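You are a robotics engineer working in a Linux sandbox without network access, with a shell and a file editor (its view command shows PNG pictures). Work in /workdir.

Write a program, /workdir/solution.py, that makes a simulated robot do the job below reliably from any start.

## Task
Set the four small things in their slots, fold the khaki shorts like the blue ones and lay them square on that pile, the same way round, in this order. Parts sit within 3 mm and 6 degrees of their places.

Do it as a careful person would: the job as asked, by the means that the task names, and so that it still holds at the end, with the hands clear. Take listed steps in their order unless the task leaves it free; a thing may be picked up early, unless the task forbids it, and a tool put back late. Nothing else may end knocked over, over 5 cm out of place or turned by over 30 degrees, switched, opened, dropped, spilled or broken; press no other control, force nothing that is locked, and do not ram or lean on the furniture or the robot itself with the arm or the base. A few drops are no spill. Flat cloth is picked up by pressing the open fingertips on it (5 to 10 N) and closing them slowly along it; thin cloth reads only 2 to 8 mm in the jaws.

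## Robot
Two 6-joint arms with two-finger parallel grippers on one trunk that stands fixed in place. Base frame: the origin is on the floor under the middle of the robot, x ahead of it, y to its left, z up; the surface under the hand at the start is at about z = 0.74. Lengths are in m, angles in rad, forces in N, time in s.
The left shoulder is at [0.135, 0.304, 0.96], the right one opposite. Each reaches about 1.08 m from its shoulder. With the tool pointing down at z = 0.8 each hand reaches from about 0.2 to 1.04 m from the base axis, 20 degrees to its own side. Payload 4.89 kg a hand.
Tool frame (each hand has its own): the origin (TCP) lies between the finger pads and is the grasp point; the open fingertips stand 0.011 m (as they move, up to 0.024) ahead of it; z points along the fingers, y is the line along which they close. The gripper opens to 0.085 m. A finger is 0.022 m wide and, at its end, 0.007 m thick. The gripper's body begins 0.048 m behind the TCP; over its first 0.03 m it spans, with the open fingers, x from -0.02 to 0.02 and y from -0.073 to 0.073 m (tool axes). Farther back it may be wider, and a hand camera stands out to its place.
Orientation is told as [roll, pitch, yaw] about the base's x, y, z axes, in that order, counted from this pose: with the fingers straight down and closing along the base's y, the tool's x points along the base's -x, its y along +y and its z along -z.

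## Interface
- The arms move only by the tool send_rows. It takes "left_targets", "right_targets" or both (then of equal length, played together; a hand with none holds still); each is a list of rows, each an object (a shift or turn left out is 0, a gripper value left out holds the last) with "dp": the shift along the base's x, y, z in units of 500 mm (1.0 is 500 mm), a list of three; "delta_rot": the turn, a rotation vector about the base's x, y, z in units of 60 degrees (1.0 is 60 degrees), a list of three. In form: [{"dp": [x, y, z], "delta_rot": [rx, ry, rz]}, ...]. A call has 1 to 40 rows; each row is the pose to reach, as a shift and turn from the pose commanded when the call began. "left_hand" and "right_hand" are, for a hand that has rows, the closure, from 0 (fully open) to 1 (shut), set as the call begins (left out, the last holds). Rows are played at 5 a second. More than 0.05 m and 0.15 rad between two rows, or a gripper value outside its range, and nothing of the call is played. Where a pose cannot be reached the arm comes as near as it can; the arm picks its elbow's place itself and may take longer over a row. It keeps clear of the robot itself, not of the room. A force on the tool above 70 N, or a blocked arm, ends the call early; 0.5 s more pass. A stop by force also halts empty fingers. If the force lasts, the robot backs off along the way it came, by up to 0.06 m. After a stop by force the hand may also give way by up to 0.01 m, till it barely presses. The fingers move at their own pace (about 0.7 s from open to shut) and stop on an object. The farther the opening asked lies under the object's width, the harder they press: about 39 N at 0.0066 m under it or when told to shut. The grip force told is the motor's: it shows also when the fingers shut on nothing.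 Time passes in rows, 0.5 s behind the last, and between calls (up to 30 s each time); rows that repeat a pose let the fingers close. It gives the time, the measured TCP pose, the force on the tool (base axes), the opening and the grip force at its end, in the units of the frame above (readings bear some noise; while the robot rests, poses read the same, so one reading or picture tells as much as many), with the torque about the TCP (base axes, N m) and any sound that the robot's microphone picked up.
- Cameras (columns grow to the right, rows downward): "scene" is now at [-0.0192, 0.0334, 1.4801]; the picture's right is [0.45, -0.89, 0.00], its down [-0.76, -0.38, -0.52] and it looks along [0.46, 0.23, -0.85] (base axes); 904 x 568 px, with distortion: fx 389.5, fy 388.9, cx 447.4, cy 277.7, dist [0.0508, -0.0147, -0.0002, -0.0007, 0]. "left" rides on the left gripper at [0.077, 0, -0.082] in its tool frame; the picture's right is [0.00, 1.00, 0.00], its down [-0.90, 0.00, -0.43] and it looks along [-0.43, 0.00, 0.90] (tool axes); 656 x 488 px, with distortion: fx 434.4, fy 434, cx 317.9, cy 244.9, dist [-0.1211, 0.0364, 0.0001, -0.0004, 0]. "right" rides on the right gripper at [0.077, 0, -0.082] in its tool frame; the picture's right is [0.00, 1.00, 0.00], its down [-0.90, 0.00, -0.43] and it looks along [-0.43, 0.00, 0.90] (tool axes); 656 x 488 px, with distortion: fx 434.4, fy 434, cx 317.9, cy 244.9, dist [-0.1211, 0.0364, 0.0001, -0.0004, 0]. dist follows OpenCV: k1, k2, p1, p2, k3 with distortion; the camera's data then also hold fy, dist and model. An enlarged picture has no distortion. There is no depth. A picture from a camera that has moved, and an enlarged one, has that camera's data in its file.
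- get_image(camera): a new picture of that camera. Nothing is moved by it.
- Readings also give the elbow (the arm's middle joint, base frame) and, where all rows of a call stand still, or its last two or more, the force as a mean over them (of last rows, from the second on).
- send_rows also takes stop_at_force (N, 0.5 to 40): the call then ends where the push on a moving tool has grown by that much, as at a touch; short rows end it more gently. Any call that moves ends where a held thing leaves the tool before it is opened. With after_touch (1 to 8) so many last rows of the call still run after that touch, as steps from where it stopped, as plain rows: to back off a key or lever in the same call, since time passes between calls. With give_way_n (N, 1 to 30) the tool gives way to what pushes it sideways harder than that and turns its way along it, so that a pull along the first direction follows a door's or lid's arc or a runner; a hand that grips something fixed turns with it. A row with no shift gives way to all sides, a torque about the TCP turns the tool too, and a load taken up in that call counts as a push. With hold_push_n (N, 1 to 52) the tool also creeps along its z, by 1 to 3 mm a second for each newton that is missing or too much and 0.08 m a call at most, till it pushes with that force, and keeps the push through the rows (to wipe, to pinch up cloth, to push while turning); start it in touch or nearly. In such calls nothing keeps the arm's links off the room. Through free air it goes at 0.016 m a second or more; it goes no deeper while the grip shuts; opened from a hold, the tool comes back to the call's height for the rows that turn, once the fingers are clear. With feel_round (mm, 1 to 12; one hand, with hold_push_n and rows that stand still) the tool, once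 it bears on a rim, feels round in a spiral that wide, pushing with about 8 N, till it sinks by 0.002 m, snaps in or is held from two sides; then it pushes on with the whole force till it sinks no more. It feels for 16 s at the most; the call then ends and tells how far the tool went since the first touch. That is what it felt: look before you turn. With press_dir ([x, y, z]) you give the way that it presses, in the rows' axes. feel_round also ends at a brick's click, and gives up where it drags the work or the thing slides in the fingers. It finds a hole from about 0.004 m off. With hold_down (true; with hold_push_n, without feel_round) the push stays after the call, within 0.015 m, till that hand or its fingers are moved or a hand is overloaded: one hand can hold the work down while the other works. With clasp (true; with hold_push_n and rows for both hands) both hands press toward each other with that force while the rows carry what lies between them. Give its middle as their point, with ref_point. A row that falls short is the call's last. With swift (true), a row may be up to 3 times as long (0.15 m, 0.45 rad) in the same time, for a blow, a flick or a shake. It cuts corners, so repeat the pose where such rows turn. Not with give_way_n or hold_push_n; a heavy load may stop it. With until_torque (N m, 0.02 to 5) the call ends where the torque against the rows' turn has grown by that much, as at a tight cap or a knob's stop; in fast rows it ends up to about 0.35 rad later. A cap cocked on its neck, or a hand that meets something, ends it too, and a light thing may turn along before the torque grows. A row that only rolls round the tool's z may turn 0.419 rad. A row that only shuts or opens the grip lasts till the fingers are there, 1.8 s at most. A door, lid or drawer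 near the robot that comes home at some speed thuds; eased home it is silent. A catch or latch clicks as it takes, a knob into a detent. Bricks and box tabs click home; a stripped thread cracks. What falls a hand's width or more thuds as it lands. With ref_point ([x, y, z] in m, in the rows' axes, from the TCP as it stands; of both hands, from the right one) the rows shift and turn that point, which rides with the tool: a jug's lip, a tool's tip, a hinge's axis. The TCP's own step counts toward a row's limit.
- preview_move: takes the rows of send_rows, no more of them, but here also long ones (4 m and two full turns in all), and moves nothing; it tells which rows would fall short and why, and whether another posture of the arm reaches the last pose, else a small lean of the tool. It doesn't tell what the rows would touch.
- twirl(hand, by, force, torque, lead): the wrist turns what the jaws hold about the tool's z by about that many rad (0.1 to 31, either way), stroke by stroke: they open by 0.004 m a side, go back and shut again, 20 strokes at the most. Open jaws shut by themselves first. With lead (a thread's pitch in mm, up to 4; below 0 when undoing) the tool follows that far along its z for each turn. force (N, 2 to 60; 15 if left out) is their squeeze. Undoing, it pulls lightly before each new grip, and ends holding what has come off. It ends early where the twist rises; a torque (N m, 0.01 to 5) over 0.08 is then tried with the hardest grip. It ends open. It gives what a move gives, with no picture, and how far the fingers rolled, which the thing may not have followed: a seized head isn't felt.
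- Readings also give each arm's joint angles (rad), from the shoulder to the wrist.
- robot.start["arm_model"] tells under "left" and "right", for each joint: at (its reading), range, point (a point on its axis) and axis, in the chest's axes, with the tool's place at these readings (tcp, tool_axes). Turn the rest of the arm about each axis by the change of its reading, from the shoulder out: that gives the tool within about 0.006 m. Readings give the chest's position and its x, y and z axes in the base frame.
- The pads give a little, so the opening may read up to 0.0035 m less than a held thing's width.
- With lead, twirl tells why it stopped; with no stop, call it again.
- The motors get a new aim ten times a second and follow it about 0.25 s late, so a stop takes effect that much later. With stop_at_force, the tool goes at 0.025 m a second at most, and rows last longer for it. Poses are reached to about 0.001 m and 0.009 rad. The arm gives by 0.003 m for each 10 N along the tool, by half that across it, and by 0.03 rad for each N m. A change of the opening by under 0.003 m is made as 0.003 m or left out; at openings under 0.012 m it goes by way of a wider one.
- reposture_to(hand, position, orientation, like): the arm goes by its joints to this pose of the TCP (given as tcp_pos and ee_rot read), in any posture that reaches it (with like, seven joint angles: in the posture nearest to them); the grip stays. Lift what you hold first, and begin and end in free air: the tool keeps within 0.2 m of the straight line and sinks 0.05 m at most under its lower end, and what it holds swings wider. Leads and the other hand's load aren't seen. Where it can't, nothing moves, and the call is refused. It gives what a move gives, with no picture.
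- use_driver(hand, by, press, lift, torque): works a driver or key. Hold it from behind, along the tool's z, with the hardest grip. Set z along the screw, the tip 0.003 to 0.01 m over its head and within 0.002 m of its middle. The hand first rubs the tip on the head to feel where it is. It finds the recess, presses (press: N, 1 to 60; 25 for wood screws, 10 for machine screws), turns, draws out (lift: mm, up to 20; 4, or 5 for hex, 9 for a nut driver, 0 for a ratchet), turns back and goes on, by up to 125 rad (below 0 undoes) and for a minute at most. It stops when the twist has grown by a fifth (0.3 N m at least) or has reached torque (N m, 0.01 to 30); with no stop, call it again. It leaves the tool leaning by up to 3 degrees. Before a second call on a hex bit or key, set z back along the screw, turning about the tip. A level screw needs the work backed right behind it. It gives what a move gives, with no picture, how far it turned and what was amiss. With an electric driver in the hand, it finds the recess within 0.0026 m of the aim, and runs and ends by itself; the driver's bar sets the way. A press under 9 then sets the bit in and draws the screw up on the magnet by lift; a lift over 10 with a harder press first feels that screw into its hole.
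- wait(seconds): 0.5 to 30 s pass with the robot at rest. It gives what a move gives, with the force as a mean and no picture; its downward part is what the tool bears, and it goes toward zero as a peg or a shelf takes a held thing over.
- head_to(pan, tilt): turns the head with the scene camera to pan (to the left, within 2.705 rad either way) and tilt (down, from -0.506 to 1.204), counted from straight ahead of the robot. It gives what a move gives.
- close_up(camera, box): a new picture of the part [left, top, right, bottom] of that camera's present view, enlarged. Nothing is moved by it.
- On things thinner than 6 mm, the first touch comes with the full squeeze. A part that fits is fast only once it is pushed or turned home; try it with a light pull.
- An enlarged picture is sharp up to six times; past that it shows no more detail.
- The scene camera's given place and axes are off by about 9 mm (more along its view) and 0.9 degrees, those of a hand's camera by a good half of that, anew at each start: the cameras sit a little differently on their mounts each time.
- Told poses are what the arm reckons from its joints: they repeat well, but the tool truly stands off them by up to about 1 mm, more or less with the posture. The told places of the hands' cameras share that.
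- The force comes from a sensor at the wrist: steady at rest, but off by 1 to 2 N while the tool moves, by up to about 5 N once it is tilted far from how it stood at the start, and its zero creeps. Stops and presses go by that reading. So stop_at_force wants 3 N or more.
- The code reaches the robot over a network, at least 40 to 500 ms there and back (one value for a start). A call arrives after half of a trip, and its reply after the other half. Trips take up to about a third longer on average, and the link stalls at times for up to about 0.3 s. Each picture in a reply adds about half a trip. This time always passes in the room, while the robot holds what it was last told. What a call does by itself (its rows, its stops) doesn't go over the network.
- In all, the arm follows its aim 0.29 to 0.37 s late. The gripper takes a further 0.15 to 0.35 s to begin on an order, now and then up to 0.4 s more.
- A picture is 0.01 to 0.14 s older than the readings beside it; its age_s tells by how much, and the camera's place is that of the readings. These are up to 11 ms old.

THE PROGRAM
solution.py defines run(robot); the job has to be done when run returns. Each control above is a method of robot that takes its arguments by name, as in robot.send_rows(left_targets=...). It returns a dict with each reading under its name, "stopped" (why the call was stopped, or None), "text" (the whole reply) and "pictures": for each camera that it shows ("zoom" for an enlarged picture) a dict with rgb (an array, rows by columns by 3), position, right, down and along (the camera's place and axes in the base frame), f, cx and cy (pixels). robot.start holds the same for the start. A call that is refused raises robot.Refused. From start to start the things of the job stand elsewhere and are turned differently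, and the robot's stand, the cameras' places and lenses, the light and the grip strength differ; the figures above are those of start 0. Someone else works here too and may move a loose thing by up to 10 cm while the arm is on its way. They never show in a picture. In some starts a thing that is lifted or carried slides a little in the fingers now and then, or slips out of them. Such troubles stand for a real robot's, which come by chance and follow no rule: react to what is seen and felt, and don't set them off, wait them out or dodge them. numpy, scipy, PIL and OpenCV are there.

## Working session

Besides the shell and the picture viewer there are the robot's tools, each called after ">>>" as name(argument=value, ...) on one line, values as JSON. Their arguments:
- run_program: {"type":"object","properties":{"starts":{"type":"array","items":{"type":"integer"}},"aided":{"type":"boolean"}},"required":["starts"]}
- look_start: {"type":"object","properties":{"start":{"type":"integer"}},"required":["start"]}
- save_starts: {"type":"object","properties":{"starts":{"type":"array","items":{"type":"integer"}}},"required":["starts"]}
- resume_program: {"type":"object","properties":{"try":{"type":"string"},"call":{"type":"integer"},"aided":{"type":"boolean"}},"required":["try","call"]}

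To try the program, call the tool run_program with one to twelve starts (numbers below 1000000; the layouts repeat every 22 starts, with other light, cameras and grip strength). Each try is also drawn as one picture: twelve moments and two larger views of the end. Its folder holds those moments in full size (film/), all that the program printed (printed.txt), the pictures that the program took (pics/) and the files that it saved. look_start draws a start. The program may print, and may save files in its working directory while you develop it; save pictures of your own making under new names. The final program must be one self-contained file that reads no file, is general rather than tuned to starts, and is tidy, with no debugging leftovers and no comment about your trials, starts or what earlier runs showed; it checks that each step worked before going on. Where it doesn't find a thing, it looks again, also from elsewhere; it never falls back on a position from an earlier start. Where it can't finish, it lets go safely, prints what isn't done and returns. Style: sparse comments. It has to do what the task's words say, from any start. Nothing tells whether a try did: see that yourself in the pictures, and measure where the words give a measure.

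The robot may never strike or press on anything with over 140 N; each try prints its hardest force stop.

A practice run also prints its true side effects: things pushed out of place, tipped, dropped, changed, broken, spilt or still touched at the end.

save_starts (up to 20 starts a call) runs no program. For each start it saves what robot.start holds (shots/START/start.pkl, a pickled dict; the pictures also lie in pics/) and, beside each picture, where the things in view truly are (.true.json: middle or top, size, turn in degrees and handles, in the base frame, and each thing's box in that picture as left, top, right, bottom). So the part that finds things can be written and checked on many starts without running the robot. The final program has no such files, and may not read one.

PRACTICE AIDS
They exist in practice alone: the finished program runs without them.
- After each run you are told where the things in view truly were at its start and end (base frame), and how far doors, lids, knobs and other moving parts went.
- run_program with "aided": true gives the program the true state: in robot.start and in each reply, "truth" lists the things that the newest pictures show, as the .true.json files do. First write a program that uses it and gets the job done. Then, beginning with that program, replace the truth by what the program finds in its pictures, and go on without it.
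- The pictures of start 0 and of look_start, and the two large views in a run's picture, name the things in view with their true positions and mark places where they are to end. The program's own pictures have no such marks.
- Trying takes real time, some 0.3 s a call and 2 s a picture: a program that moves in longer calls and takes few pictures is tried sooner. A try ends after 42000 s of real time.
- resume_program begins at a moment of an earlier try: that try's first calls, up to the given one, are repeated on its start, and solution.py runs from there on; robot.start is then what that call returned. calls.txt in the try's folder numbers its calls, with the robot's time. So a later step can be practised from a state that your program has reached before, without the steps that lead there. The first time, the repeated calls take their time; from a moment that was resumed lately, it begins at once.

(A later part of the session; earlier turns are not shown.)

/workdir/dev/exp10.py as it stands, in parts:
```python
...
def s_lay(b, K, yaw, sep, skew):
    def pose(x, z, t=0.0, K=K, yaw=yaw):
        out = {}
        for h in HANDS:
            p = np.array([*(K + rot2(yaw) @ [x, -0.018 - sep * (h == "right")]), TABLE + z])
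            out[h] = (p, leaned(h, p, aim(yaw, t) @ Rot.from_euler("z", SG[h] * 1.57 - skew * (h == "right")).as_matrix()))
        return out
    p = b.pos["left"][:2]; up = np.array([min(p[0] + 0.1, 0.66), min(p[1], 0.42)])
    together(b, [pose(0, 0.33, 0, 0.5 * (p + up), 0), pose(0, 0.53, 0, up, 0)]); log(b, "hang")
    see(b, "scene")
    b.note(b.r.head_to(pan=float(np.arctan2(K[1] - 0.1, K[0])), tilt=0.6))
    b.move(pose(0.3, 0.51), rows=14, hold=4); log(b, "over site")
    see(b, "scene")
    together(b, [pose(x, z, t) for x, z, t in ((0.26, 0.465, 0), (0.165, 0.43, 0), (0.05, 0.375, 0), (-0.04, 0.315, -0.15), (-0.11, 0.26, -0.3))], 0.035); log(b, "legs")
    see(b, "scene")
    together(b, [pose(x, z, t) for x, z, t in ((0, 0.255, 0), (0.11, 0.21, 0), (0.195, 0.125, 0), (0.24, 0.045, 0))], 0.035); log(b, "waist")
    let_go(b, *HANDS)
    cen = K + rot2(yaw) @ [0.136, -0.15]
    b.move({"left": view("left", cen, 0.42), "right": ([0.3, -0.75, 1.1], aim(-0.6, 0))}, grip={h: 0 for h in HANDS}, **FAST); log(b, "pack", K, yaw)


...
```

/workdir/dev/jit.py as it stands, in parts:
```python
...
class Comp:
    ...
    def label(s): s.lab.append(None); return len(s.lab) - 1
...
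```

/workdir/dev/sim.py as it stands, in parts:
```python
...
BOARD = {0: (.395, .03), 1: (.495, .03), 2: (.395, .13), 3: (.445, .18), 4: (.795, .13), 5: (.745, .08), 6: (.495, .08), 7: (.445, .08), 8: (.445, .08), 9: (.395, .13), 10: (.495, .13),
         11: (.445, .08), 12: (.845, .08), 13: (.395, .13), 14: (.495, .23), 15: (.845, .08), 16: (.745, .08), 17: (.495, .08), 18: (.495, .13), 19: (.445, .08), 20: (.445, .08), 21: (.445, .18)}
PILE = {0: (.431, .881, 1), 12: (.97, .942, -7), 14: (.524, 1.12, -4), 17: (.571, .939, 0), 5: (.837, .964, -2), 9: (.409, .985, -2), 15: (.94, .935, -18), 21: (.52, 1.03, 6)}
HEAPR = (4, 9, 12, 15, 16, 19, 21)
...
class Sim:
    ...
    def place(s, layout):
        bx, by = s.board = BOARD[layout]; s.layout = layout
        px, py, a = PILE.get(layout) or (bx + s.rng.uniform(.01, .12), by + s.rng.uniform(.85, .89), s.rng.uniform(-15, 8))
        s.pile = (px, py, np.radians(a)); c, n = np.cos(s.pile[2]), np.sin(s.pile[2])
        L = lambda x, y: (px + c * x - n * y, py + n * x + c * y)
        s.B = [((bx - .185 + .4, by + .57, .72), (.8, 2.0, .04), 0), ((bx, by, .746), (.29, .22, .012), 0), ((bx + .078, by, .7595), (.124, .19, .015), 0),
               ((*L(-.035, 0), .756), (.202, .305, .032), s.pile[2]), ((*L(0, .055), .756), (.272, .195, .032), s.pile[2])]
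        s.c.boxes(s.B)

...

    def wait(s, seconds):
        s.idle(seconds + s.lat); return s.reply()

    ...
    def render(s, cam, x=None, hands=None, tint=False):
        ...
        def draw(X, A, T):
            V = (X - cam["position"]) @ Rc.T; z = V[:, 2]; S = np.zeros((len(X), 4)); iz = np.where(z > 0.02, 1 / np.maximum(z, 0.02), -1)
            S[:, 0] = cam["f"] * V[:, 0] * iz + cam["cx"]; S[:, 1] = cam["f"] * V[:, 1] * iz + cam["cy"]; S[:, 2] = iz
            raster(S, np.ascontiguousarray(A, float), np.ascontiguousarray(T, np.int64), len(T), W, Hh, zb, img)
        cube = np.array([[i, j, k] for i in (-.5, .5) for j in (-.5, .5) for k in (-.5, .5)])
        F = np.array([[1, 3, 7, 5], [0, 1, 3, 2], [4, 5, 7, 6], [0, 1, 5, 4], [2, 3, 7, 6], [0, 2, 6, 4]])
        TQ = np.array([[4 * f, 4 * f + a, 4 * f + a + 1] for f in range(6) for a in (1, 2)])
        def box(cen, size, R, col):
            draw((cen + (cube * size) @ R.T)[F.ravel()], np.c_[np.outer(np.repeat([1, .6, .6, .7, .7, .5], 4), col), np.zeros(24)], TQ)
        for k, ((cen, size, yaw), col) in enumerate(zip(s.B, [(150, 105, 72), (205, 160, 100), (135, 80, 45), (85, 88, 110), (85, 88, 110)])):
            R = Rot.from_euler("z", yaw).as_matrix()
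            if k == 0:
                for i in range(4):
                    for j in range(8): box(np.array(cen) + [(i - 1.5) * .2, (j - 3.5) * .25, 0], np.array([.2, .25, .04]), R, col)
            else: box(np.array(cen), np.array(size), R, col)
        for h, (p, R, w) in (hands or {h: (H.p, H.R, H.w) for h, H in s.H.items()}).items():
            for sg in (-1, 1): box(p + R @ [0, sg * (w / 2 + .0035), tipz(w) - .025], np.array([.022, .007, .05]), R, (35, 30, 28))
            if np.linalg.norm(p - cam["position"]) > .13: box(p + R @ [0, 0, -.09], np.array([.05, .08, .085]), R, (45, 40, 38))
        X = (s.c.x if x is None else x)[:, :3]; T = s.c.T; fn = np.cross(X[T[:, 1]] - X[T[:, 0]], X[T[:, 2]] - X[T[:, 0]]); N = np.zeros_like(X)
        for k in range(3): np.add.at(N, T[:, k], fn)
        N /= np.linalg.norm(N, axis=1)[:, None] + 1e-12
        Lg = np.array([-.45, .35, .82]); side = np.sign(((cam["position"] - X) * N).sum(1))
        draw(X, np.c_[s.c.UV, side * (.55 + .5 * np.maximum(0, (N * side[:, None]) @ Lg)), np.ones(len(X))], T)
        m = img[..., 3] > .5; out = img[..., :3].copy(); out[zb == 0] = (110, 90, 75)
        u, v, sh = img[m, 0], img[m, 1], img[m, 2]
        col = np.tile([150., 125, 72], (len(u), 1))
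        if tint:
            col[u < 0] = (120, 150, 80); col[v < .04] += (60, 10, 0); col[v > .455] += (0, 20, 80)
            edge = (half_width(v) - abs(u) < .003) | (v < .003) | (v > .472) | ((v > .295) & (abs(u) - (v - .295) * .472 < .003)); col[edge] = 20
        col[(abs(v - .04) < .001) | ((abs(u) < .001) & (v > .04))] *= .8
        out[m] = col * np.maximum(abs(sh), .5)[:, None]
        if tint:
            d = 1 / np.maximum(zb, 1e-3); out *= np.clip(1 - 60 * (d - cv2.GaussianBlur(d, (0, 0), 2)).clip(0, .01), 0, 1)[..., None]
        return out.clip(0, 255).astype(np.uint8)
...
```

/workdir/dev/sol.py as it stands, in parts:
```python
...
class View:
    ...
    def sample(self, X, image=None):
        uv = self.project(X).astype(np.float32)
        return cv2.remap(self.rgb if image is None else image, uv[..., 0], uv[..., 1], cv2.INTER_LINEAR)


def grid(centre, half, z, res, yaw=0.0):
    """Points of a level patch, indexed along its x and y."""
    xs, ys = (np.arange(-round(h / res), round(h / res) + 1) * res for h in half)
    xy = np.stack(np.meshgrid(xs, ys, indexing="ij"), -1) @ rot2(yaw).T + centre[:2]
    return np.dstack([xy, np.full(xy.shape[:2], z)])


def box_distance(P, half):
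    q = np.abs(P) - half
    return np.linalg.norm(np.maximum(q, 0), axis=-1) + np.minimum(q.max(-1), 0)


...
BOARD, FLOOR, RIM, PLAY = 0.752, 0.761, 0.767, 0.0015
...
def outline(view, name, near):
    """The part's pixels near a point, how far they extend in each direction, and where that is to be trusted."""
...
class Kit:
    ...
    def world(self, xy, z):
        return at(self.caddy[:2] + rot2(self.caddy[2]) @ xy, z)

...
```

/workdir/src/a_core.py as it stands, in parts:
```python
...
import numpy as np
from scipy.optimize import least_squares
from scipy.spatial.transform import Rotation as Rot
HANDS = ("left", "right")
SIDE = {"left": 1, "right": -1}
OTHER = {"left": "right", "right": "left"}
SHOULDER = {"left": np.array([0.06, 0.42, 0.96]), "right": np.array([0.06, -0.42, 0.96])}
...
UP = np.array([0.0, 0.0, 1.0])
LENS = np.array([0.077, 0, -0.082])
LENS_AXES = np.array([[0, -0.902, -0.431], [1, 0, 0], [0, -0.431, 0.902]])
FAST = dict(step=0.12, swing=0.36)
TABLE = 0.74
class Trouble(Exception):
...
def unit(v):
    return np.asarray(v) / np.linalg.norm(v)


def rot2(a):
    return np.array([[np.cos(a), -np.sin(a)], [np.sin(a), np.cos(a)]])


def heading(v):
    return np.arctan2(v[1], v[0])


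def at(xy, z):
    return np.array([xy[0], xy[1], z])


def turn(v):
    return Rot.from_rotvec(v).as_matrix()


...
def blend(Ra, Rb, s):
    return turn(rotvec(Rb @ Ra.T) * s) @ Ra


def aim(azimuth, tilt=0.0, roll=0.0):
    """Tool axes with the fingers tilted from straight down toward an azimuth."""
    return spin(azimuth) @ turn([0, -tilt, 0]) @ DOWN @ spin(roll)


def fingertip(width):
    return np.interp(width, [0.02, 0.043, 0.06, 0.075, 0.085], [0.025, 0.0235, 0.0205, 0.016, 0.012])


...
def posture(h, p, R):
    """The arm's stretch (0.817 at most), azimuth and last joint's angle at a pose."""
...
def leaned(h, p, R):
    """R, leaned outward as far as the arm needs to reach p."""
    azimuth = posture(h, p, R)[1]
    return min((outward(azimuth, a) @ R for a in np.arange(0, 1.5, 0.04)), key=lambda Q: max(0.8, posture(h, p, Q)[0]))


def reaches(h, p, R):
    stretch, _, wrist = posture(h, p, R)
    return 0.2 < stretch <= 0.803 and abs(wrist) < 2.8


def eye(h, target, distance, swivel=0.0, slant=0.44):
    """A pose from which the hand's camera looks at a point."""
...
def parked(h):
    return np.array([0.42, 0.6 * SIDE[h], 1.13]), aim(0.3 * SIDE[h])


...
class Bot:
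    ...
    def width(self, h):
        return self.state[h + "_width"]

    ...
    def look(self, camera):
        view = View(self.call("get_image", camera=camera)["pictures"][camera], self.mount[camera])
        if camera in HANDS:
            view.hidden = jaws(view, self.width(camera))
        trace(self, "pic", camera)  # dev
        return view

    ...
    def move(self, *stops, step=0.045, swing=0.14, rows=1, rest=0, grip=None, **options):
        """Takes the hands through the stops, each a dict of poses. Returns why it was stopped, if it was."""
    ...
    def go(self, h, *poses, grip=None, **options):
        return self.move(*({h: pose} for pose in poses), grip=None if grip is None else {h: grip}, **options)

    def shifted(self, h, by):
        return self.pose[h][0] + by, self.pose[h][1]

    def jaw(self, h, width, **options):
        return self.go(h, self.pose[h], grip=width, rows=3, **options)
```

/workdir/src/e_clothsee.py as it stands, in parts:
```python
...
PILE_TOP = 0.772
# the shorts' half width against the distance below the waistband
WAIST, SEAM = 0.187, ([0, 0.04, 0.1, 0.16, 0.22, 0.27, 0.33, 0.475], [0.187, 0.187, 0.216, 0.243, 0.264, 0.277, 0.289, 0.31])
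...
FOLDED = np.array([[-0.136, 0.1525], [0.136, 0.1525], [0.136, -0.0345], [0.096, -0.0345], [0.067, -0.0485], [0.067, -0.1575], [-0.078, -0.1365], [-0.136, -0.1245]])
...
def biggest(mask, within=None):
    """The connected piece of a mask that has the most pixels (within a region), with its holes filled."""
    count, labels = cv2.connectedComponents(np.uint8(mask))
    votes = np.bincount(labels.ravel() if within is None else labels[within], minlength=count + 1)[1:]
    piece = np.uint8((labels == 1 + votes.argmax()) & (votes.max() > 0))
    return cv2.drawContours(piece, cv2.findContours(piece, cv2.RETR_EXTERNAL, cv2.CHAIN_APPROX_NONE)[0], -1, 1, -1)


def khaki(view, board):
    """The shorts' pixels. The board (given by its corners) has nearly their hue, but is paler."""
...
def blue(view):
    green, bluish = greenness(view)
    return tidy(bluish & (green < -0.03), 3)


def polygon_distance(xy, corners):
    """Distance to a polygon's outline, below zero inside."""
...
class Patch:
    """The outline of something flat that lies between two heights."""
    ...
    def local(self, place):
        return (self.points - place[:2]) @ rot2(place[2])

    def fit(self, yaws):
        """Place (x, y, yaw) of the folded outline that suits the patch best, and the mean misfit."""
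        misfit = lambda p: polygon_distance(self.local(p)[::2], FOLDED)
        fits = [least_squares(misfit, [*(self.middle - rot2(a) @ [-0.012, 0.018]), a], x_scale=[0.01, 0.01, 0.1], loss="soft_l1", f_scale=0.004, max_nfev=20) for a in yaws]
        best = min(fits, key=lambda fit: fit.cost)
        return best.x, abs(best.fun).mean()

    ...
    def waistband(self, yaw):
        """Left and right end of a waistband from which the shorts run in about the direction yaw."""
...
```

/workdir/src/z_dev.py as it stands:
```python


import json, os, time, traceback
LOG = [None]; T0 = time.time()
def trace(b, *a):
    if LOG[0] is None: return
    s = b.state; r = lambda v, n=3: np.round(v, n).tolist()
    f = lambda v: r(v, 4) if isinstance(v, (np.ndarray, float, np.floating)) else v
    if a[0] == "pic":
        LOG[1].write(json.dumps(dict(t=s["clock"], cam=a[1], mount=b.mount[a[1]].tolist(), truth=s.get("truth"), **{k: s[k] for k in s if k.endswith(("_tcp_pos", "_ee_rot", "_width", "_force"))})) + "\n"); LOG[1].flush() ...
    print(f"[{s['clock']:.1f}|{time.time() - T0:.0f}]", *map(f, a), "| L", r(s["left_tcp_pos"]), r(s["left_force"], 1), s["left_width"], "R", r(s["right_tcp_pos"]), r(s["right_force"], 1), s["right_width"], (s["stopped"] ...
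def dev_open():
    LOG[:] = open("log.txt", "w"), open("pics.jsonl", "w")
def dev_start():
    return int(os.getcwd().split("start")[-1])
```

View /workdir/pics/m.png

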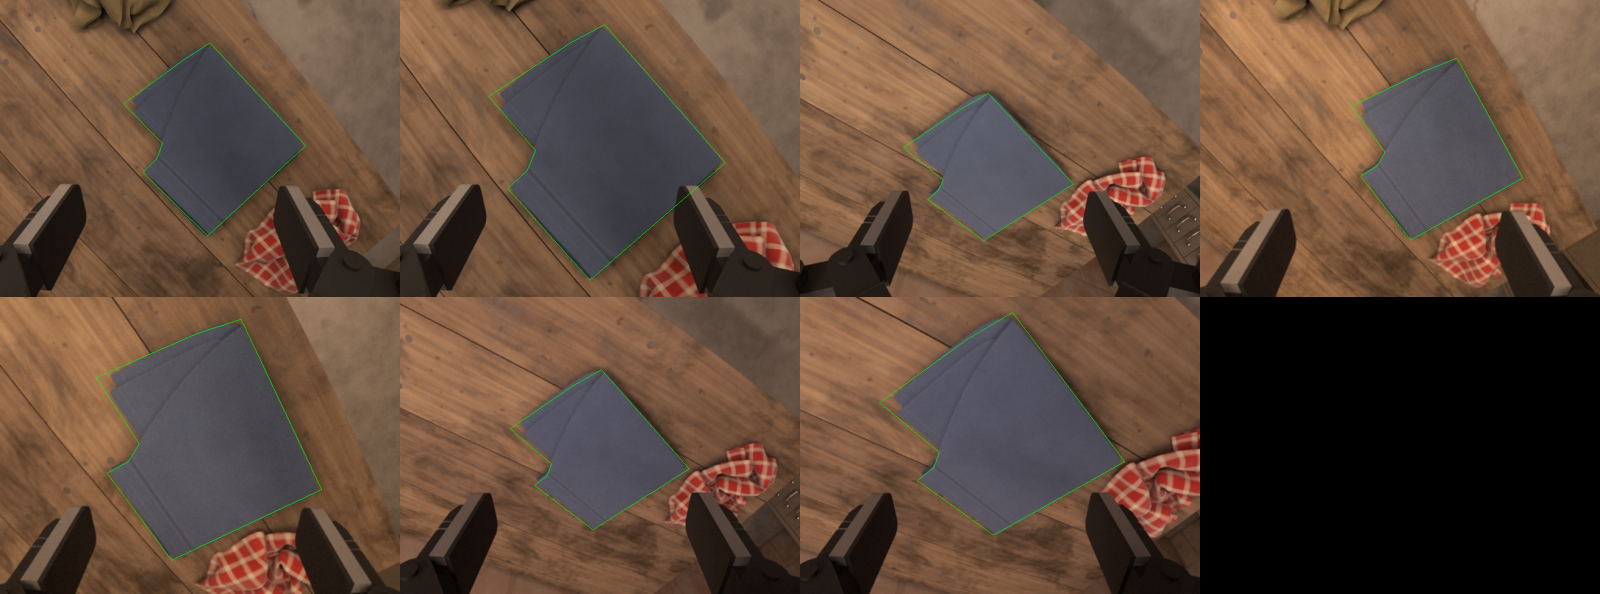

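```bash
cd /workdir
cat >> src/e_clothsee.py <<'EOF'


def hanging_tip(groups, axis, height, bite):
    """Middle of the hanging cloth a bite above its lowest point, from (view, mask) pairs grouped by viewpoint."""
    zs = height + np.arange(-0.09, 0.16, 0.005)
    X = np.stack([grid(axis, (0.16, 0.16), z, 0.005) for z in zs])
    flat = X.reshape(-1, X.shape[2], 3)
    solid = np.all([np.mean([view.sample(flat, mask) for view, mask in group], 0) > 0.5 for group in groups], 0).reshape(X.shape[:3])
    labels = label(solid)[0]
    if not solid.any():
        return None
    solid = labels == np.bincount(labels[solid]).argmax()
    low = np.flatnonzero(solid.sum((1, 2)) > 2)
    if len(low) < 12 or low[0] == 0:
        return None
    top = low[0] + round(bite / 0.005)
    labels = label(solid[:top + 1])[0]
    lobe = labels == np.bincount(labels[low[0]][solid[low[0]]]).argmax()
    return at(X[:top + 1][lobe].mean(0), zs[top])
EOF
sed -i 's/^from scipy.optimize import least_squares/from scipy.ndimage import label\nfrom scipy.optimize import least_squares/' src/a_core.py
python3 - <<'EOF'
s = open("/workdir/src/a_core.py").read()
s = s.replace('''def reaches(h, p, R):''', '''def pitched(h, p, R):
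    """R, turned about the line along which the jaws close as far as the arm needs to reach p."""
    return min((R @ turn([0, a, 0]) for a in sorted(np.arange(-0.8, 0.81, 0.04), key=abs)), key=lambda Q: max(0.8, posture(h, p, Q)[0]))


def nearest(h, p, R, limit=0.803):
    """The pose, leaned and then drawn in toward the shoulder till the arm reaches it."""
    Q = leaned(h, p, R)
    while posture(h, p, Q)[0] > limit:
        p = p - 0.002 * unit(at(p - SHOULDER[h], 0))
    return p, Q


def reaches(h, p, R):''')
open("/workdir/src/a_core.py", "w").write(s)
EOF
cat > src/f_shorts.py <<'EOF'


# ---------------------------------------------------------------- the shorts

TOP = np.array([0.62, 0.0, 1.64])
SPAN = 0.62
# heading of the folded shorts' diagonal toward the corner where the crease meets the centre fold
DIAGONAL = 2.31


def level(h, p, roll=0.0, tilt=1.57):
    """A pose with the fingers pointing forward and inward."""
    return np.array(p, float), aim(-0.7 * SIDE[h], tilt, SIDE[h] * roll)


def beside(h):
    return level(h, [0.52, 0.26 * SIDE[h], 1.08], 0, 1.3)


def across(v):
    return np.array([-v[1], v[0]])


class Shorts:
    """Opens the heap out in the air, halves it on the bench, folds it by laying it down and draws it onto the pile."""

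    def __init__(self, bot, kit):
        self.bot, self.kit = bot, kit
        self.middle = kit.world([-0.078, 0], BOARD)[:2]
        self.front = kit.world([kit.edge, 0], 0)[0]
        self.board = np.array([kit.world([x, y], z) for x in (-0.233, 0.077) for y in (-0.12, 0.12) for z in (TABLE, RIM + 0.01)])
        self.pile = None
        self.last = self.middle + [0, 0.45]

    # -- looking

    def overhead(self, h, xy, height, swivels=(0, 1.3, -1.3, 2.4, -2.4)):
        b = self.bot
        now = posture(h, *b.pose[h])[2]
        poses = [eye(h, at(xy, TABLE), height, swivel, 0) for swivel in swivels]
        cost = lambda pose: np.arccos(min(1, -(pose[1] @ LENS_AXES[:, 2])[2])) + 0.07 * abs(posture(h, *pose)[2] - now) + (not reaches(h, *pose))
        b.go(h, min(poses, key=cost), grip=0.085, **FAST)
        return b.look(h)

    def cloth(self, view, low=TABLE + 0.003, high=TABLE + 0.012):
        return Patch(view, biggest(khaki(view, self.board)), low, high)

    def find_pile(self):
        for offset in ((0.05, 0.88), (0.05, 0.5), (0.1, 1.25), (0.4, 0.85), (0.05, 0.1)):
            xy = self.middle + offset
            for _ in range(3):
                view = self.overhead("left", xy, 0.5)
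                patch = Patch(view, biggest(blue(view)), TABLE + 0.004, PILE_TOP)
                if patch.area < 0.01:
                    break
                place, error = patch.fit(np.arange(8) * np.pi / 4)
                trace(self.bot, "pile", place, error, patch.area, patch.whole)  # dev
                if error < 0.009 and abs(patch.area - 0.068) < 0.012 and np.linalg.norm(patch.middle - xy) < 0.12:
                    self.pile = np.array([*place[:2], heading(rot2(place[2])[:, 0])])
                    return
                xy = patch.middle
        raise Trouble("the blue pile wasn't found")

    def find(self):
        """The hand on whose side the shorts lie, and their outline."""
        b = self.bot
        for xy in [self.last] + [self.middle + offset for offset in ((-0.05, -0.28), (0, 0.45), (0.05, 0.88), (0.1, 0), (0.4, 0.45))]:
            for _ in range(3):
                h = "left" if xy[1] > self.middle[1] - 0.1 else "right"
                if np.linalg.norm(b.pose[OTHER[h]][0] - parked(OTHER[h])[0]) > 0.01:
                    b.go(OTHER[h], parked(OTHER[h]), grip=0.085, **FAST)
                patch = self.cloth(self.overhead(h, xy, 0.48), TABLE + 0.003, TABLE + 0.03)
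                if patch.area < 0.008:
                    break
                if np.linalg.norm(patch.middle - xy) < 0.1:
                    return h, patch
                xy = patch.middle
        raise Trouble("the khaki shorts weren't found")

    # -- gripping

    def holds(self, h):
        return 0.0008 < self.bot.width(h) < 0.02

    def check(self, *hands):
        if not all(map(self.holds, hands)):
            raise Trouble("the cloth isn't in the fingers")

    def pinch(self, h, xy, R, width, z=TABLE):
        b = self.bot
        p = at(xy, z) - fingertip(width) * R[:, 2]
        b.go(h, (p + 0.07 * UP, R), {"step": 0}.get("", (p + 0.03 * UP, R)), grip=width, rest=1, **FAST)
        b.go(h, (p - 0.008 * UP, R), stop_at_force=4)
        trace(b, "touch", h); peek(b, h)  # dev
        b.go(h, b.pose[h], grip=0, rows=3, hold_push_n=8, press_dir=[0, 0, -1])
        trace(b, "pinch", h)  # dev
        self.last = np.array(xy)

    def let_go(self, *hands, width=0.04, rise=0.0):
        b = self.bot
        b.move({**{h: b.pose[h] for h in hands}, "rows": 4}, {h: b.shifted(h, rise * UP - 0.07 * b.pose[h][1][:, 2]) for h in hands}, grip={h: width for h in hands}, step=0.03)

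    def hoist(self, h):
        """Takes the cloth straight up, then to the middle, where the other hand can get at it."""
        b = self.bot
        p, R = b.pose[h]
        p = at(p, max(p[2], 1.3))
        stops = [{h: nearest(h, p, R, 0.78), "rows": 7}] if b.pose[h][0][2] < 1.2 else []
        b.move(*stops, {h: level(h, TOP, 1.57), "rows": 14}, **FAST)
        b.go(OTHER[h], beside(OTHER[h]), grip=0.085, **FAST)
        trace(b, "hoisted", h)  # dev
        self.check(h)

    def pick_up(self):
        b = self.bot
        h, patch = self.find()
        inside = grid(patch.middle, (0.2, 0.2), 0, 0.015)[..., :2].reshape(-1, 2)
        far = np.linalg.norm(inside - SHOULDER[h][:2], axis=1)
        over_board = box_distance(inside - self.middle, np.array([0.145, 0.11])) < 0.04
        depth = -polygon_distance(inside, patch.ring[::3])
        xy = inside[(np.minimum(depth, 0.06) - 0.1 * np.linalg.norm(inside - patch.middle, axis=1) - np.maximum(far - 0.95, 0) * 0.5 - 0.05 * over_board).argmax()]
        R = pitched(h, at(xy, 0.81), aim(heading(xy - SHOULDER[h][:2])))
        on_pile = polygon_distance((xy - self.pile[:2]) @ rot2(self.pile[2]), FOLDED) < 0.03
        trace(b, "found", h, xy, patch.area, patch.middle)  # dev
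        if patch.area < 0.055 and not on_pile:
            b.go(h, (at(xy, TABLE + 0.19), R), (at(xy, TABLE + 0.085), R), **FAST)
            b.jaw(h, 0, rest=1)
            trace(b, "grabbed", h)  # dev
        if not self.holds(h):
            self.pinch(h, xy, R, 0.06, RIM + 0.02 if on_pile or box_distance(xy - self.middle, np.array([0.145, 0.11])) < 0.04 else TABLE + 0.008)
        self.check(h)
        return h

    # -- in the air

    def silhouette(self, x):
        """The hanging cloth as the head sees it, on an upright plane: a mask indexed by y and z, and its points."""
        view = self.bot.look("scene")
        X = np.stack(np.meshgrid(x, np.arange(-0.4, 0.401, 0.005), np.arange(0.85, 1.5, 0.005), indexing="ij"), -1)[0]
        return biggest(view.sample(X, khaki(view, self.board)), (abs(X[..., 1]) < 0.2) & (X[..., 2] > 1.15)) > 0, X

    def take_tip(self, h):
        """Takes the lowest corner of the cloth that hangs from the other hand."""
        b, axis = self.bot, TOP + [0.015, -0.01 * SIDE[OTHER[h]], 0]
        mask, X = self.silhouette(axis[0])
        if mask.sum() < 100:
            raise Trouble("no cloth hangs from the hand")
        height = max(0.97, X[mask][:, 2].min() + 0.02)
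        for attempt in range(5):
            groups = []
            for azimuth in (1.3, 0.45):
                R = aim(-SIDE[h] * azimuth, 1.13)
                b.go(h, (at(axis, height) - R @ (LENS + 0.3 * LENS_AXES[:, 2]), R), grip=0.085, **FAST)
                groups.append([(view, khaki(view, self.board)) for view in [b.look(h) for _ in range(3)]])
            tip = hanging_tip(groups, axis, height, 0.028)
            trace(b, "tip", h, tip, height)  # dev
            if tip is None:
                height = max(0.95, height + (-0.08, 0.16)[attempt % 2])
                continue
            p, R = level(h, tip)
            under = p - 0.062 * UP
            b.move({h: (under - 0.11 * R[:, 2], R)}, {h: (under, R)}, {h: (p, R), "rows": 3}, **FAST)
            b.jaw(h, 0, rest=1)
            trace(b, "took", h); peek(b, h)  # dev
            if self.holds(h):
                return
            b.go(h, (under, R), (under - 0.13 * R[:, 2], R), grip=0.085, rows=2, **FAST)
            self.check(OTHER[h])
            height = tip[2]
        raise Trouble("the hanging corner couldn't be caught")

    def wheel(self, upper, lower, sweep, length, middle, ends):
        """Swings the two hands about their middle, the upper one out to its own side."""
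        b = self.bot
        (p, R), (q, Q) = b.pose[upper], b.pose[lower]
        start, stops = np.linalg.norm(p - q), []
        for s in np.arange(1, 15) / 14:
            arm = (start + (length - start) * min(1, 2.5 * s) - 0.03 * np.sin(np.pi * s)) / 2 * np.array([0, SIDE[upper] * np.sin(sweep * s), np.cos(sweep * s)])
            arm += (1 - s) * (p - q - start * UP) / 2
            centre = (1 - s) * (p + q) / 2 + s * middle
            stops.append({upper: (centre + arm, blend(R, ends[upper], s)), lower: (centre - arm, blend(Q, ends[lower], s))})
        b.move(*stops, **FAST)
        self.check(lower)

    def swap(self, upper):
        """Brings the lower hand to the top; the upper one lets go at the bottom."""
        b, lower = self.bot, OTHER[upper]
        length = min(0.42, 0.9 * np.linalg.norm(b.pose[upper][0] - b.pose[lower][0]))
        self.wheel(upper, lower, 2.9, length, TOP - length / 2 * np.array([0, 0.24 * SIDE[lower], 0.97]), {upper: level(upper, TOP, 0, 0.9)[1], lower: level(lower, TOP, 1.57)[1]})
        away = b.shifted(upper, [0, 0.05 * SIDE[upper], 0] - 0.14 * b.pose[upper][1][:, 2])
        b.move({upper: b.pose[upper], "rows": 4}, {upper: away, "rows": 3}, {upper: beside(upper)}, grip={upper: 0.085}, **FAST)
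        trace(b, "swapped", lower)  # dev
        self.check(lower)

    def spread(self, upper):
        """Holds the cloth out between the hands. Returns None if it hangs evenly from both hems, else the hand to keep it."""
        b, lower = self.bot, OTHER[upper]
        length = np.linalg.norm(b.pose[upper][0] - b.pose[lower][0])
        self.wheel(upper, lower, np.pi / 2, min(SPAN, length - 0.02), np.array([0.58, 0, 1.55]), {h: aim(0, 0.9, 1.57 * SIDE[h]) for h in HANDS})
        self.check(upper)
        mask, X = self.silhouette(0.58)
        if mask.sum() < 100:
            raise Trouble("no cloth hangs from the hands")
        P = X[mask]
        bottom = P[P[:, 2] < P[:, 2].min() + 0.07, 1]
        trace(b, "spread", length, np.ptp(bottom), bottom.mean(), 1.55 - P[:, 2].min())  # dev
        if length > SPAN and np.ptp(bottom) > 0.24 and abs(bottom.mean()) < 0.075:
            return None
        return lower if length < SPAN else "right" if bottom.mean() > 0 else "left"

    def take_hems(self, holder):
        """Goes from lowest corner to lowest corner till each hand has the outer corner of a hem."""
        b = self.bot
        self.hoist(holder)
        for attempt in range(7):
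            self.take_tip(OTHER[holder])
            if attempt in (0, 3) or np.linalg.norm(b.pose["left"][0] - b.pose["right"][0]) < 0.58:
                self.swap(holder)
                holder = OTHER[holder]
                continue
            holder = self.spread(holder)
            if holder is None:
                return
            other = OTHER[holder]
            b.move({holder: level(holder, TOP + [0, 0.05 * SIDE[holder], 0], 1.57), other: level(other, [0.58, 0.25 * SIDE[other], 1.25], 0, 0.9)}, rows=10, **FAST)
            self.let_go(other, width=0.085)
            b.move({holder: level(holder, TOP, 1.57), other: beside(other)}, rows=7, **FAST)
        raise Trouble("the hems weren't found")

    # -- on the bench

    def lay_out(self):
        """Drags the shorts out flat beside the board, the waistband toward the robot."""
        b = self.bot
        x, y = max(0.5, self.front + 0.06), self.middle[1] + 0.41

        def both(dx, z, tilt, span=SPAN):
            swivel = {"left": 0, "right": 0.5 * tilt}
            return {h: nearest(h, np.array([x + dx, y + SIDE[h] * span / 2, z]), aim(swivel[h], tilt, 1.57 * SIDE[h] + swivel[h])) for h in HANDS}
        short = x + 0.325 - both(0.325, 0.94, 1.0)["right"][0][0]
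        b.move({**both(-0.16, 1.26, 0.4), "rows": 14}, rest=2, **FAST)
        b.move(both(-0.13, 1.19, 0.4), both(-0.03, 1.12, 0.6), both(0.325 - short, 0.94 + min(short, 0.15), 1.0), both(0.39, 0.86, 1.0, 0.59), both(0.43, 0.8, 0.9, 0.57), step=0.04)
        self.let_go(*HANDS, width=0.06, rise=0.08)
        b.go("right", (at([0.45, y - 0.5], 1.05), aim(0.6, 0.6)), **FAST)
        self.last = np.array([x + 0.12, y])
        trace(b, "laid")  # dev

    def halve(self):
        """Lays the waistband's left end on its right one. Returns the doubled band's folded end and open end."""
        b, h = self.bot, "left"
        patch = self.cloth(self.overhead(h, self.last, 0.48, [-heading(self.last - SHOULDER[h][:2])]), TABLE + 0.002, TABLE + 0.005)
        left, right, error = patch.waistband(0) if patch.area > 0.05 else (None, None, 1)
        trace(b, "waistband", left, right, error, patch.area)  # dev
        if left is None or right is None or error > 0.014 or not 0.33 < np.linalg.norm(right - left) < 0.4:
            raise Trouble("the waistband doesn't lie flat")
        u = unit(right - left)
        v = across(u)
        start, end = left + 0.022 * u + 0.013 * v, right + FOLD[0] * u + FOLD[1] * v
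        grip = lambda s: aim(heading(v), 0, np.pi * (s - 0.5))
        self.pinch(h, start, grip(0), 0.048)
        self.check(h)
        radius = np.linalg.norm(end - start) / 2
        arc = lambda t: at(start + (end - start) * (1 - np.cos(t)) / 2 + FOLD[2] * radius * np.sin(t) * v, TABLE + 0.029 + FOLD[3] * radius * np.sin(t) + 0.008 * t / np.pi)
        b.go(h, *((arc(np.pi * s), grip(s)) for s in np.arange(1, 17) / 16), swing=0.21)
        trace(b, "halved"); peek(b, h)  # dev
        self.check(h)
        self.let_go(h, width=0.03)
        middle = (left + right) / 2
        patch = self.cloth(self.overhead(h, middle + 0.1 * v + 0.09 * u, 0.38, [heading(v) - heading(middle - SHOULDER[h][:2])]), TABLE + 0.003, TABLE + 0.008)
        ends = [patch.corner(middle, u, v), patch.corner(right, -u, v)] if patch.area > 0.02 else [None]
        trace(b, "doubled", *ends, middle, right)  # dev
        if any(end is None for end in ends) or not 0.15 < np.linalg.norm(ends[1] - ends[0]) < 0.22:
            raise Trouble("the waistband isn't folded in half")
        return ends

    def take_band(self, fold, ends):
        """Pinches both ends of the doubled waistband and lifts the shorts. Returns how far apart the hands are."""
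        b = self.bot
        u = unit(ends - fold)
        v = across(u)
        b.go("left", nearest("left", at(fold - 0.1 * u, 1.0), aim(heading(v), 0, 1.57)), **FAST)
        for h, xy in (("right", ends - 0.02 * u + 0.015 * v), ("left", fold + 0.018 * u + 0.015 * v)):
            self.pinch(h, xy, pitched(h, at(xy, 0.83), aim(heading(v), 0.15, 1.57 * SIDE[h])), 0.048)
            self.check(h)
            b.go(h, b.shifted(h, 0.01 * UP))
        apart = np.linalg.norm(b.pose["left"][0] - b.pose["right"][0])
        x, y = min(fold[0] + 0.1, 0.62), min(fold[1], 0.36)
        b.move(self.band(at((fold + [x + 0.1, y]) / 2, 1.05), heading(v) / 2, apart), self.band(np.array([x, y, 1.29]), 0, apart), step=0.04)
        b.move(self.band(np.array([x, y, 1.29]), 0, min(apart + 0.02, 0.165)), step=0.002, stop_at_force=4)
        trace(b, "hanging", apart); peek(b, "scene")  # dev
        self.check(*HANDS)
        return np.linalg.norm(b.pose["left"][0] - b.pose["right"][0])

    def band(self, p, yaw, apart, tilt=0.0):
        """Poses of both hands with the doubled waistband, the left one at p."""
        return {h: nearest(h, p - at(rot2(yaw)[:, 1], 0) * apart * (h == "right"), aim(yaw, tilt, 1.57 * SIDE[h])) for h in HANDS}

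    def fold(self, apart):
        """Lays the legs down, then the waist back over them."""
        b = self.bot
        corner, yaw = self.middle + [0.315, 0.375], -0.785
        if np.linalg.norm(corner + rot2(yaw) @ [-0.11, -0.17] - SHOULDER["right"][:2]) > SITE[0]:
            corner, yaw = np.array([max(0.5, self.front + 0.035), self.middle[1] - 0.135]), 0.0
        stop = lambda x, z, tilt=0.0: self.band(at(corner + rot2(yaw) @ [x, -0.018], TABLE + z), yaw, apart, tilt)
        b.move({**stop(0.28, 0.53), "rows": 14}, rest=3, **FAST)
        trace(b, "over site", corner, yaw); peek(b, "scene")  # dev
        b.move(*(stop(*way) for way in SLAY), step=0.035)
        self.check(*HANDS)
        self.let_go(*HANDS)
        b.go("right", b.shifted("right", [-0.05, -0.1, 0.15]), parked("right"), grip=0.085, **FAST)
        self.last = corner + rot2(yaw) @ [0.136, -0.15]
        return yaw

    def pack(self, yaw, low, high):
        """Outline, place and faults of the folded shorts."""
        patch = self.cloth(self.overhead("left", self.last, 0.46), low, high)
        if patch.area < 0.03:
            raise Trouble("the folded shorts weren't seen")
        place, error = patch.fit([yaw])
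        xy = patch.local(place)
        size = np.ptp(xy, axis=0) - np.ptp(FOLDED, axis=0)
        out = polygon_distance(xy, FOLDED)
        trace(self.bot, "pack", place, error, size, out.max(), out.min(), patch.area, patch.whole)  # dev
        return patch, place, max(abs(size).max(), out.max(), -0.6 * out.min())

    def carry(self, patch, place):
        """Draws the folded shorts by their thickest corner onto the pile; the board is crossed in the air."""
        b, h = self.bot, "left"
        first, last = (rot2(yaw + DIAGONAL)[:, 0] for yaw in (place[2], self.pile[2]))
        corner = place[:2] + rot2(place[2]) @ FOLDED[0]
        corner += ((patch.points - corner) @ first).max() * first
        goal = self.pile[:2] + rot2(self.pile[2]) @ FOLDED[0] - PULL[0] * last

        def pose(xy, z, ahead, tilt=0.6):
            tilt *= np.clip((1.04 - np.linalg.norm(xy - SHOULDER[h][:2])) / 0.1, 0.15, 1)
            return nearest(h, at(xy, z), aim(heading(-ahead), tilt, -1.57), 0.811)
        xy = corner - 0.02 * first
        self.pinch(h, xy, pitched(h, at(xy, 0.83), aim(heading(-first), 0.2, -1.57)), 0.06, TABLE + 0.005)
        self.check(h)
        xy, low = b.pose[h][0][:2], PILE_TOP + PULL[1]
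        if place[1] > self.middle[1] and np.linalg.norm(goal - xy) > 0.5:
            knots = np.array([xy - 0.24 * first, xy + 0.01 * first, goal - 0.46 * last, goal - 0.24 * last])
            path = []
            for t in np.arange(1, 25) / 24:
                ahead = unit(np.array([(1 - t) ** 2, 2 * t * (1 - t), t ** 2]) @ np.diff(knots, axis=0))
                axle = np.array([(1 - t) ** 3, 3 * t * (1 - t) ** 2, 3 * t ** 2 * (1 - t), t ** 3]) @ knots
                path.append(pose(axle + 0.24 * ahead, np.interp(t, [0, 0.15, 0.7, 1], [0.775, low, low, PILE_TOP + 0.04]), ahead))
        else:
            b.go(h, pose(xy - 0.04 * first, 0.95, first, 0.3), pose(xy - 0.12 * first, 1.2, first, 0.2), step=0.035)
            trace(b, "pack up"); peek(b, "scene")  # dev
            b.go(h, pose(goal - 0.85 * last, 1.19, last, 0.2), rows=14, rest=3, **FAST)
            backs = np.arange(0.8, -0.01, -0.04)
            path = [pose(goal - a * last, np.interp(a, [0, 0.1, 0.4, 0.52, 0.68, 0.85], [PILE_TOP + 0.04, low, low, 0.89, 1.0, 1.19]), last, min(0.6, 1 - a)) for a in backs]
        b.go(h, *path, step=0.04)
        trace(b, "drawn", goal); peek(b, h)  # dev
        self.check(h)
        self.let_go(h, width=0.035, rise=0.03)
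        self.last = self.pile[:2]

    def neat(self, slack):
        patch, place, fault = self.pack(self.pile[2], PILE_TOP + 0.002, PILE_TOP + 0.012)
        xy = patch.local(self.pile)
        edges = np.r_[xy.min(0) - FOLDED.min(0), xy.max(0) - FOLDED.max(0)]
        trace(self.bot, "edges", edges, place - self.pile)  # dev
        return fault < slack and abs(edges).max() < slack and abs(place[2] - self.pile[2]) < 5 * slack

    def put_down(self):
        """Lets go of what the hands hold, low over the free part of the bench."""
        b = self.bot
        for h in ("right", "left"):
            if self.holds(h) and not self.holds(OTHER[h]) and b.pose[h][0][2] > 0.95:
                spot = np.array([max(0.5, self.front + 0.15), self.middle[1] + (0.45 if h == "left" else -0.27)])
                b.go(h, nearest(h, at(spot, b.pose[h][0][2]), b.pose[h][1]), nearest(h, at(spot, 0.9), aim(0, 0.6, SIDE[h])), step=0.04)
                self.last = spot
            self.let_go(h, width=0.085, rise=0.05)
            b.go(h, parked(h), **FAST)

    def attempt(self, slack):
        holder = next((h for h in HANDS if self.holds(h)), None)
        if holder and self.holds(OTHER[holder]):
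            self.let_go(OTHER[holder], width=0.085, rise=0.05)
        self.take_hems(holder or self.pick_up())
        self.lay_out()
        yaw = self.fold(self.take_band(*self.halve()))
        patch, place, fault = self.pack(yaw, TABLE + 0.004, TABLE + 0.014)
        if fault > slack + 0.012:
            raise Trouble("the fold came out untidy")
        self.carry(patch, place)
        if not self.neat(slack):
            raise Trouble("the shorts don't lie neatly on the pile")


FOLD = [-0.007, -0.007, 0.76, 0.34]
SITE = [1.01]
SLAY = [(0.26, 0.465), (0.165, 0.43), (0.05, 0.375), (-0.04, 0.315, -0.15), (-0.11, 0.26, -0.3), (0, 0.255), (0.11, 0.21), (0.195, 0.125), (0.24, 0.045)]
PULL = [0.025, 0.07]
EOF
sed -i 's/{"step": 0}.get("", (p + 0.03 \* UP, R))/(p + 0.03 * UP, R)/' src/f_shorts.py
cat >> src/z_dev.py <<'EOF'
PEEK = [True]
def peek(b, cam):
    if PEEK[0]: b.look(cam)
EOF
cd dev; python3 - <<'EOF'
s = open("sim.py").read()
s = s.replace('''    def wait(s, seconds):''', '''    def preview_move(s, **kw):
        return dict(stopped=None, text="every row is in reach")

    def wait(s, seconds):''')
s = s.replace("(205, 160, 100), (135, 80, 45), (85, 88, 110), (85, 88, 110)]", "(205, 152, 100), (135, 80, 47)]")
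s = s.replace("col = np.tile([150., 125, 72], (len(u), 1))", "col = np.tile([150., 125, 72] if tint else [140., 107, 66], (len(u), 1))")
s = s.replace('''        for h, (p, R, w) in (hands or''', '''        PO = np.array([[-.136, .1525], [.136, .1525], [.136, -.0345], [.096, -.0345], [.067, -.0485], [.067, -.1575], [-.078, -.1365], [-.136, -.1245]]); a = s.pile[2]
        PO = np.vstack([PO, [0, 0]]) @ np.array([[np.cos(a), np.sin(a)], [-np.sin(a), np.cos(a)]]) + s.pile[:2]
        draw(np.vstack([np.insert(PO, 2, .7705, 1), np.insert(PO, 2, .741, 1)]), np.tile([70., 72, 92, 0], (18, 1)), np.array([t for i in range(8) for j in [(i + 1) % 8] for t in ([8, i, j], [i, j, i + 9], [j, j + 9, i + 9])]))
        for h, (p, R, w) in (hands or''')
s = s.replace("PILE = {0: (.431, .881, 1), 12: (.97, .942, -7), 14: (.524, 1.12, -4), 17: (.571, .939, 0), 5: (.837, .964, -2), 9: (.409, .985, -2), 15: (.94, .935, -18), 21: (.52, 1.03, 6)}",
"PILE = {0: (.44, .884, 3), 2: (.455, 1., -2), 4: (.928, .985, -13), 5: (.837, .964, -2), 6: (.566, .94, -5), 7: (.544, .933, 4), 8: (.473, .945, -3), 9: (.409, .985, -1), 12: (.972, .932, -7), 13: (.456, .994, -1),\n        14: (.52, 1.113, -4), 15: (.942, .934, -18), 16: (.819, .931, -6), 17: (.571, .93, 1), 18: (.546, .997, -6), 21: (.52, 1.03, 6)}")
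s = s.replace("((bx - .185 + .4, by + .57, .72)", "((bx - .194 + .4, by + .57, .72)")
s = s.replace("((*L(-.035, 0), .756), (.202, .305, .032), s.pile[2]), ((*L(0, .055), .756), (.272, .195, .032), s.pile[2])]", "((*L(0, 0), .756), (.278, .317, .032), s.pile[2])]")
open("sim.py", "w").write(s)
EOF
sed -n '/^class Cloth/,$p' cloth.py
```

```text
class Cloth:
    def __init__(s, c=0.02, mu=0.6, mus=0.4, damp=0.6, air=0.5, alpha=0.25, th=0.003, dt=0.0005, res=(9, 11, 7), comp=1.0):
        s.UV, s.T, s.marks, s.PN = mesh(*res); th = th if not s.PN.any() else 0.0018
        s.par = dict(mu=mu, mus=mus, damp=damp, air=air, alpha=alpha, th=th, dt=dt, comp=comp)
        n = s.n = len(s.UV)
        ed = {}
        for t in s.T:
            for k in range(3):
                ed.setdefault(tuple(sorted((t[k], t[(k + 1) % 3]))), []).append(t[(k + 2) % 3])
        E = np.array(list(ed), np.int64)
        s.E = np.ascontiguousarray(E[np.random.default_rng(0).permutation(len(E))])
        s.L = np.linalg.norm(s.UV[s.E[:, 0]] - s.UV[s.E[:, 1]], axis=1)
        cr = lambda a, b: abs(a[0] * b[1] - a[1] * b[0])
        cot = lambda a, b: a @ b / cr(a, b)
        area = sum(cr(s.UV[t[1]] - s.UV[t[0]], s.UV[t[2]] - s.UV[t[0]]) for t in s.T) / 2
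        B, K = [], []
        for (a, b), op in ed.items():
            if len(op) == 2 and np.abs(s.UV[op[0]] - s.UV[op[1]]).sum() > 1e-6:
                x0, x1, x2, x3 = s.UV[[a, b, *op]]
                e0, e1, e2, e3, e4 = x1 - x0, x2 - x0, x3 - x0, x2 - x1, x3 - x1
                c1, c2, c3, c4 = cot(e0, e1), cot(e0, e2), cot(-e0, e3), cot(-e0, e4)
                A = (cr(e0, e1) + cr(e0, e2)) / 2
                B.append((a, b, *op)); K.append(np.array([c3 + c4, c1 + c2, -c1 - c3, -c2 - c4]) * np.sqrt(9.81 * c ** 3 / A / (area / n)))
        s.B, s.K = np.array(B, np.int64), np.array(K)
        s.skip = np.eye(n, dtype=np.int64)
        s.x = np.zeros((n, 4)); s.o = np.zeros((n, 4)); s.v = np.zeros((n, 4)); s.nrm = np.zeros((n, 4))
        s.lo = np.zeros((len(E), 4)); s.hi = s.lo.copy(); s.P = np.zeros((MAXP, 4), np.int64); s.cnt = np.zeros(2, np.int64)
        s.box = np.zeros((0, 4))
        m = 4
        W = [(i / m + 1 / (3 * m), j / m + 1 / (3 * m)) for i in range(m) for j in range(m - i)]
        W = np.array([(a, b, 1 - a - b) for a, b in W] + [(1, 0, 0), (0, 1, 0), (0, 0, 1)])
        s.ST = np.repeat(s.T, len(W), 0); s.SW = np.tile(W, (len(s.T), 1))
        _, u = np.unique(np.round((np.c_[s.UV, s.PN][s.ST] * s.SW[..., None]).sum(1), 5), axis=0, return_index=True)
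        s.ST, s.SW = s.ST[u], s.SW[u]
        s.SUV = (s.UV[s.ST] * s.SW[..., None]).sum(1)

    def boxes(s, bs):
        out = []
        for cen, size, yaw in bs:
            top = cen[2] + size[2] / 2 + 0.0013 - 0.007
            hz = size[2] / 2 + 0.02
            out += [[cen[0], cen[1], top - hz, 0], [size[0] / 2 - 0.004, size[1] / 2 - 0.004, hz, 0], [np.cos(yaw), np.sin(yaw), 0, 0], [-np.sin(yaw), np.cos(yaw), 0, 0]]
        s.box = np.array(out, float)

    def samples(s, idx=slice(None)):
        return np.einsum("ijk,ij->ik", s.x[s.ST[idx], :3], s.SW[idx])

    def flat(s, C, down, z=0.7415):
        d = np.array([np.cos(down), np.sin(down), 0]); a = np.array([-d[1], d[0], 0])
        s.x[:, :3] = np.array([C[0], C[1], z]) + s.UV[:, :1] * a + s.UV[:, 1:] * d
        s.x[:, 2] += 0.0012 * (s.PN + s.PN.any()); s.v[:] = 0

    def advance(s, T, idx=(), mode=(), A=None, Bt=None, N=None):
        p = s.par; ng = len(idx)
        G = np.zeros((ng, 4), np.int64); GW, GA, GB, GN = (np.zeros((ng, 4)) for _ in range(4))
        if ng:
            G[:, :3] = s.ST[idx]; G[:, 3] = mode; GW[:, :3] = s.SW[idx]; GA[:, :3] = A; GB[:, :3] = Bt; GN[:, :3] = N
        vm = np.abs(s.v - s.v.mean(0)).max()
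        broad(s.x, s.n, s.T, len(s.T), s.E, len(s.E), s.lo, s.hi, s.skip, p["th"] + 0.0015 + min(0.012, vm * T), s.P, s.cnt)
        sub = int(round(T / p["dt"]))
        step(s.x, s.o, s.v, s.nrm, s.n, s.T, len(s.T), s.E, s.L, len(s.E), s.B, s.K, len(s.B), s.P, s.cnt, G, GW, GA, GB, GN, ng, s.box, len(s.box) // 4,
             p["dt"], sub, p["alpha"], p["damp"], p["air"], 0.004, p["th"], p["mu"], p["mus"], p["comp"])


@jit
def raster(S: "V", A: "V", T: "I", nt: "i", W: "i", H: "i", zb: "F", img: "V"):
    for t in range(nt):
        a = T[3 * t]; b = T[3 * t + 1]; c = T[3 * t + 2]
        p = S[a]; q = S[b]; r = S[c]
        if min(p.z, q.z, r.z) <= 0.0:
            continue
        D = (q.x - p.x) * (r.y - p.y) - (q.y - p.y) * (r.x - p.x)
        if abs(D) < 1e-9:
            continue
        lo = max(min(p, q, r), 0.0); hi = max(p, q, r) + 1.0
        for j in range(int(lo.y), int(min(hi.y, H))):
            for i in range(int(lo.x), int(min(hi.x, W))):
                dx = i - p.x; dy = j - p.y
                v = (dx * (r.y - p.y) - dy * (r.x - p.x)) / D; w = ((q.x - p.x) * dy - (q.y - p.y) * dx) / D; u = 1.0 - v - w
                if min(u, v, w) >= 0.0:
                    u = u * p.z; v = v * q.z; w = w * r.z; z = u + v + w
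                    if z > zb[j * W + i]:
                        zb[j * W + i] = z; img[j * W + i] = (A[a] * u + A[b] * v + A[c] * w) / z


if __name__ == "__main__":
    import time
    c = Cloth(); c.boxes([((0.6, 0.4, 0.72), (0.8, 2, 0.04), 0)]); c.flat((0.35, 0.4), 0)
    print(c.n, len(c.E))
    i = np.array([np.linalg.norm(c.SUV - c.UV[c.marks["H0"]], axis=1).argmin()]); p = c.samples(i)
    t = time.time()
    for k in range(600):
        q = p + [0, 0, 0.003 * (k < 280)]
        c.advance(0.01, i, [0], p, q, p); p = q
        if k % 100 == 99: print(k, round(time.time() - t, 2), c.cnt, {m: round(p[0, 2] - c.x[j, 2], 3) for m, j in c.marks.items()})
```

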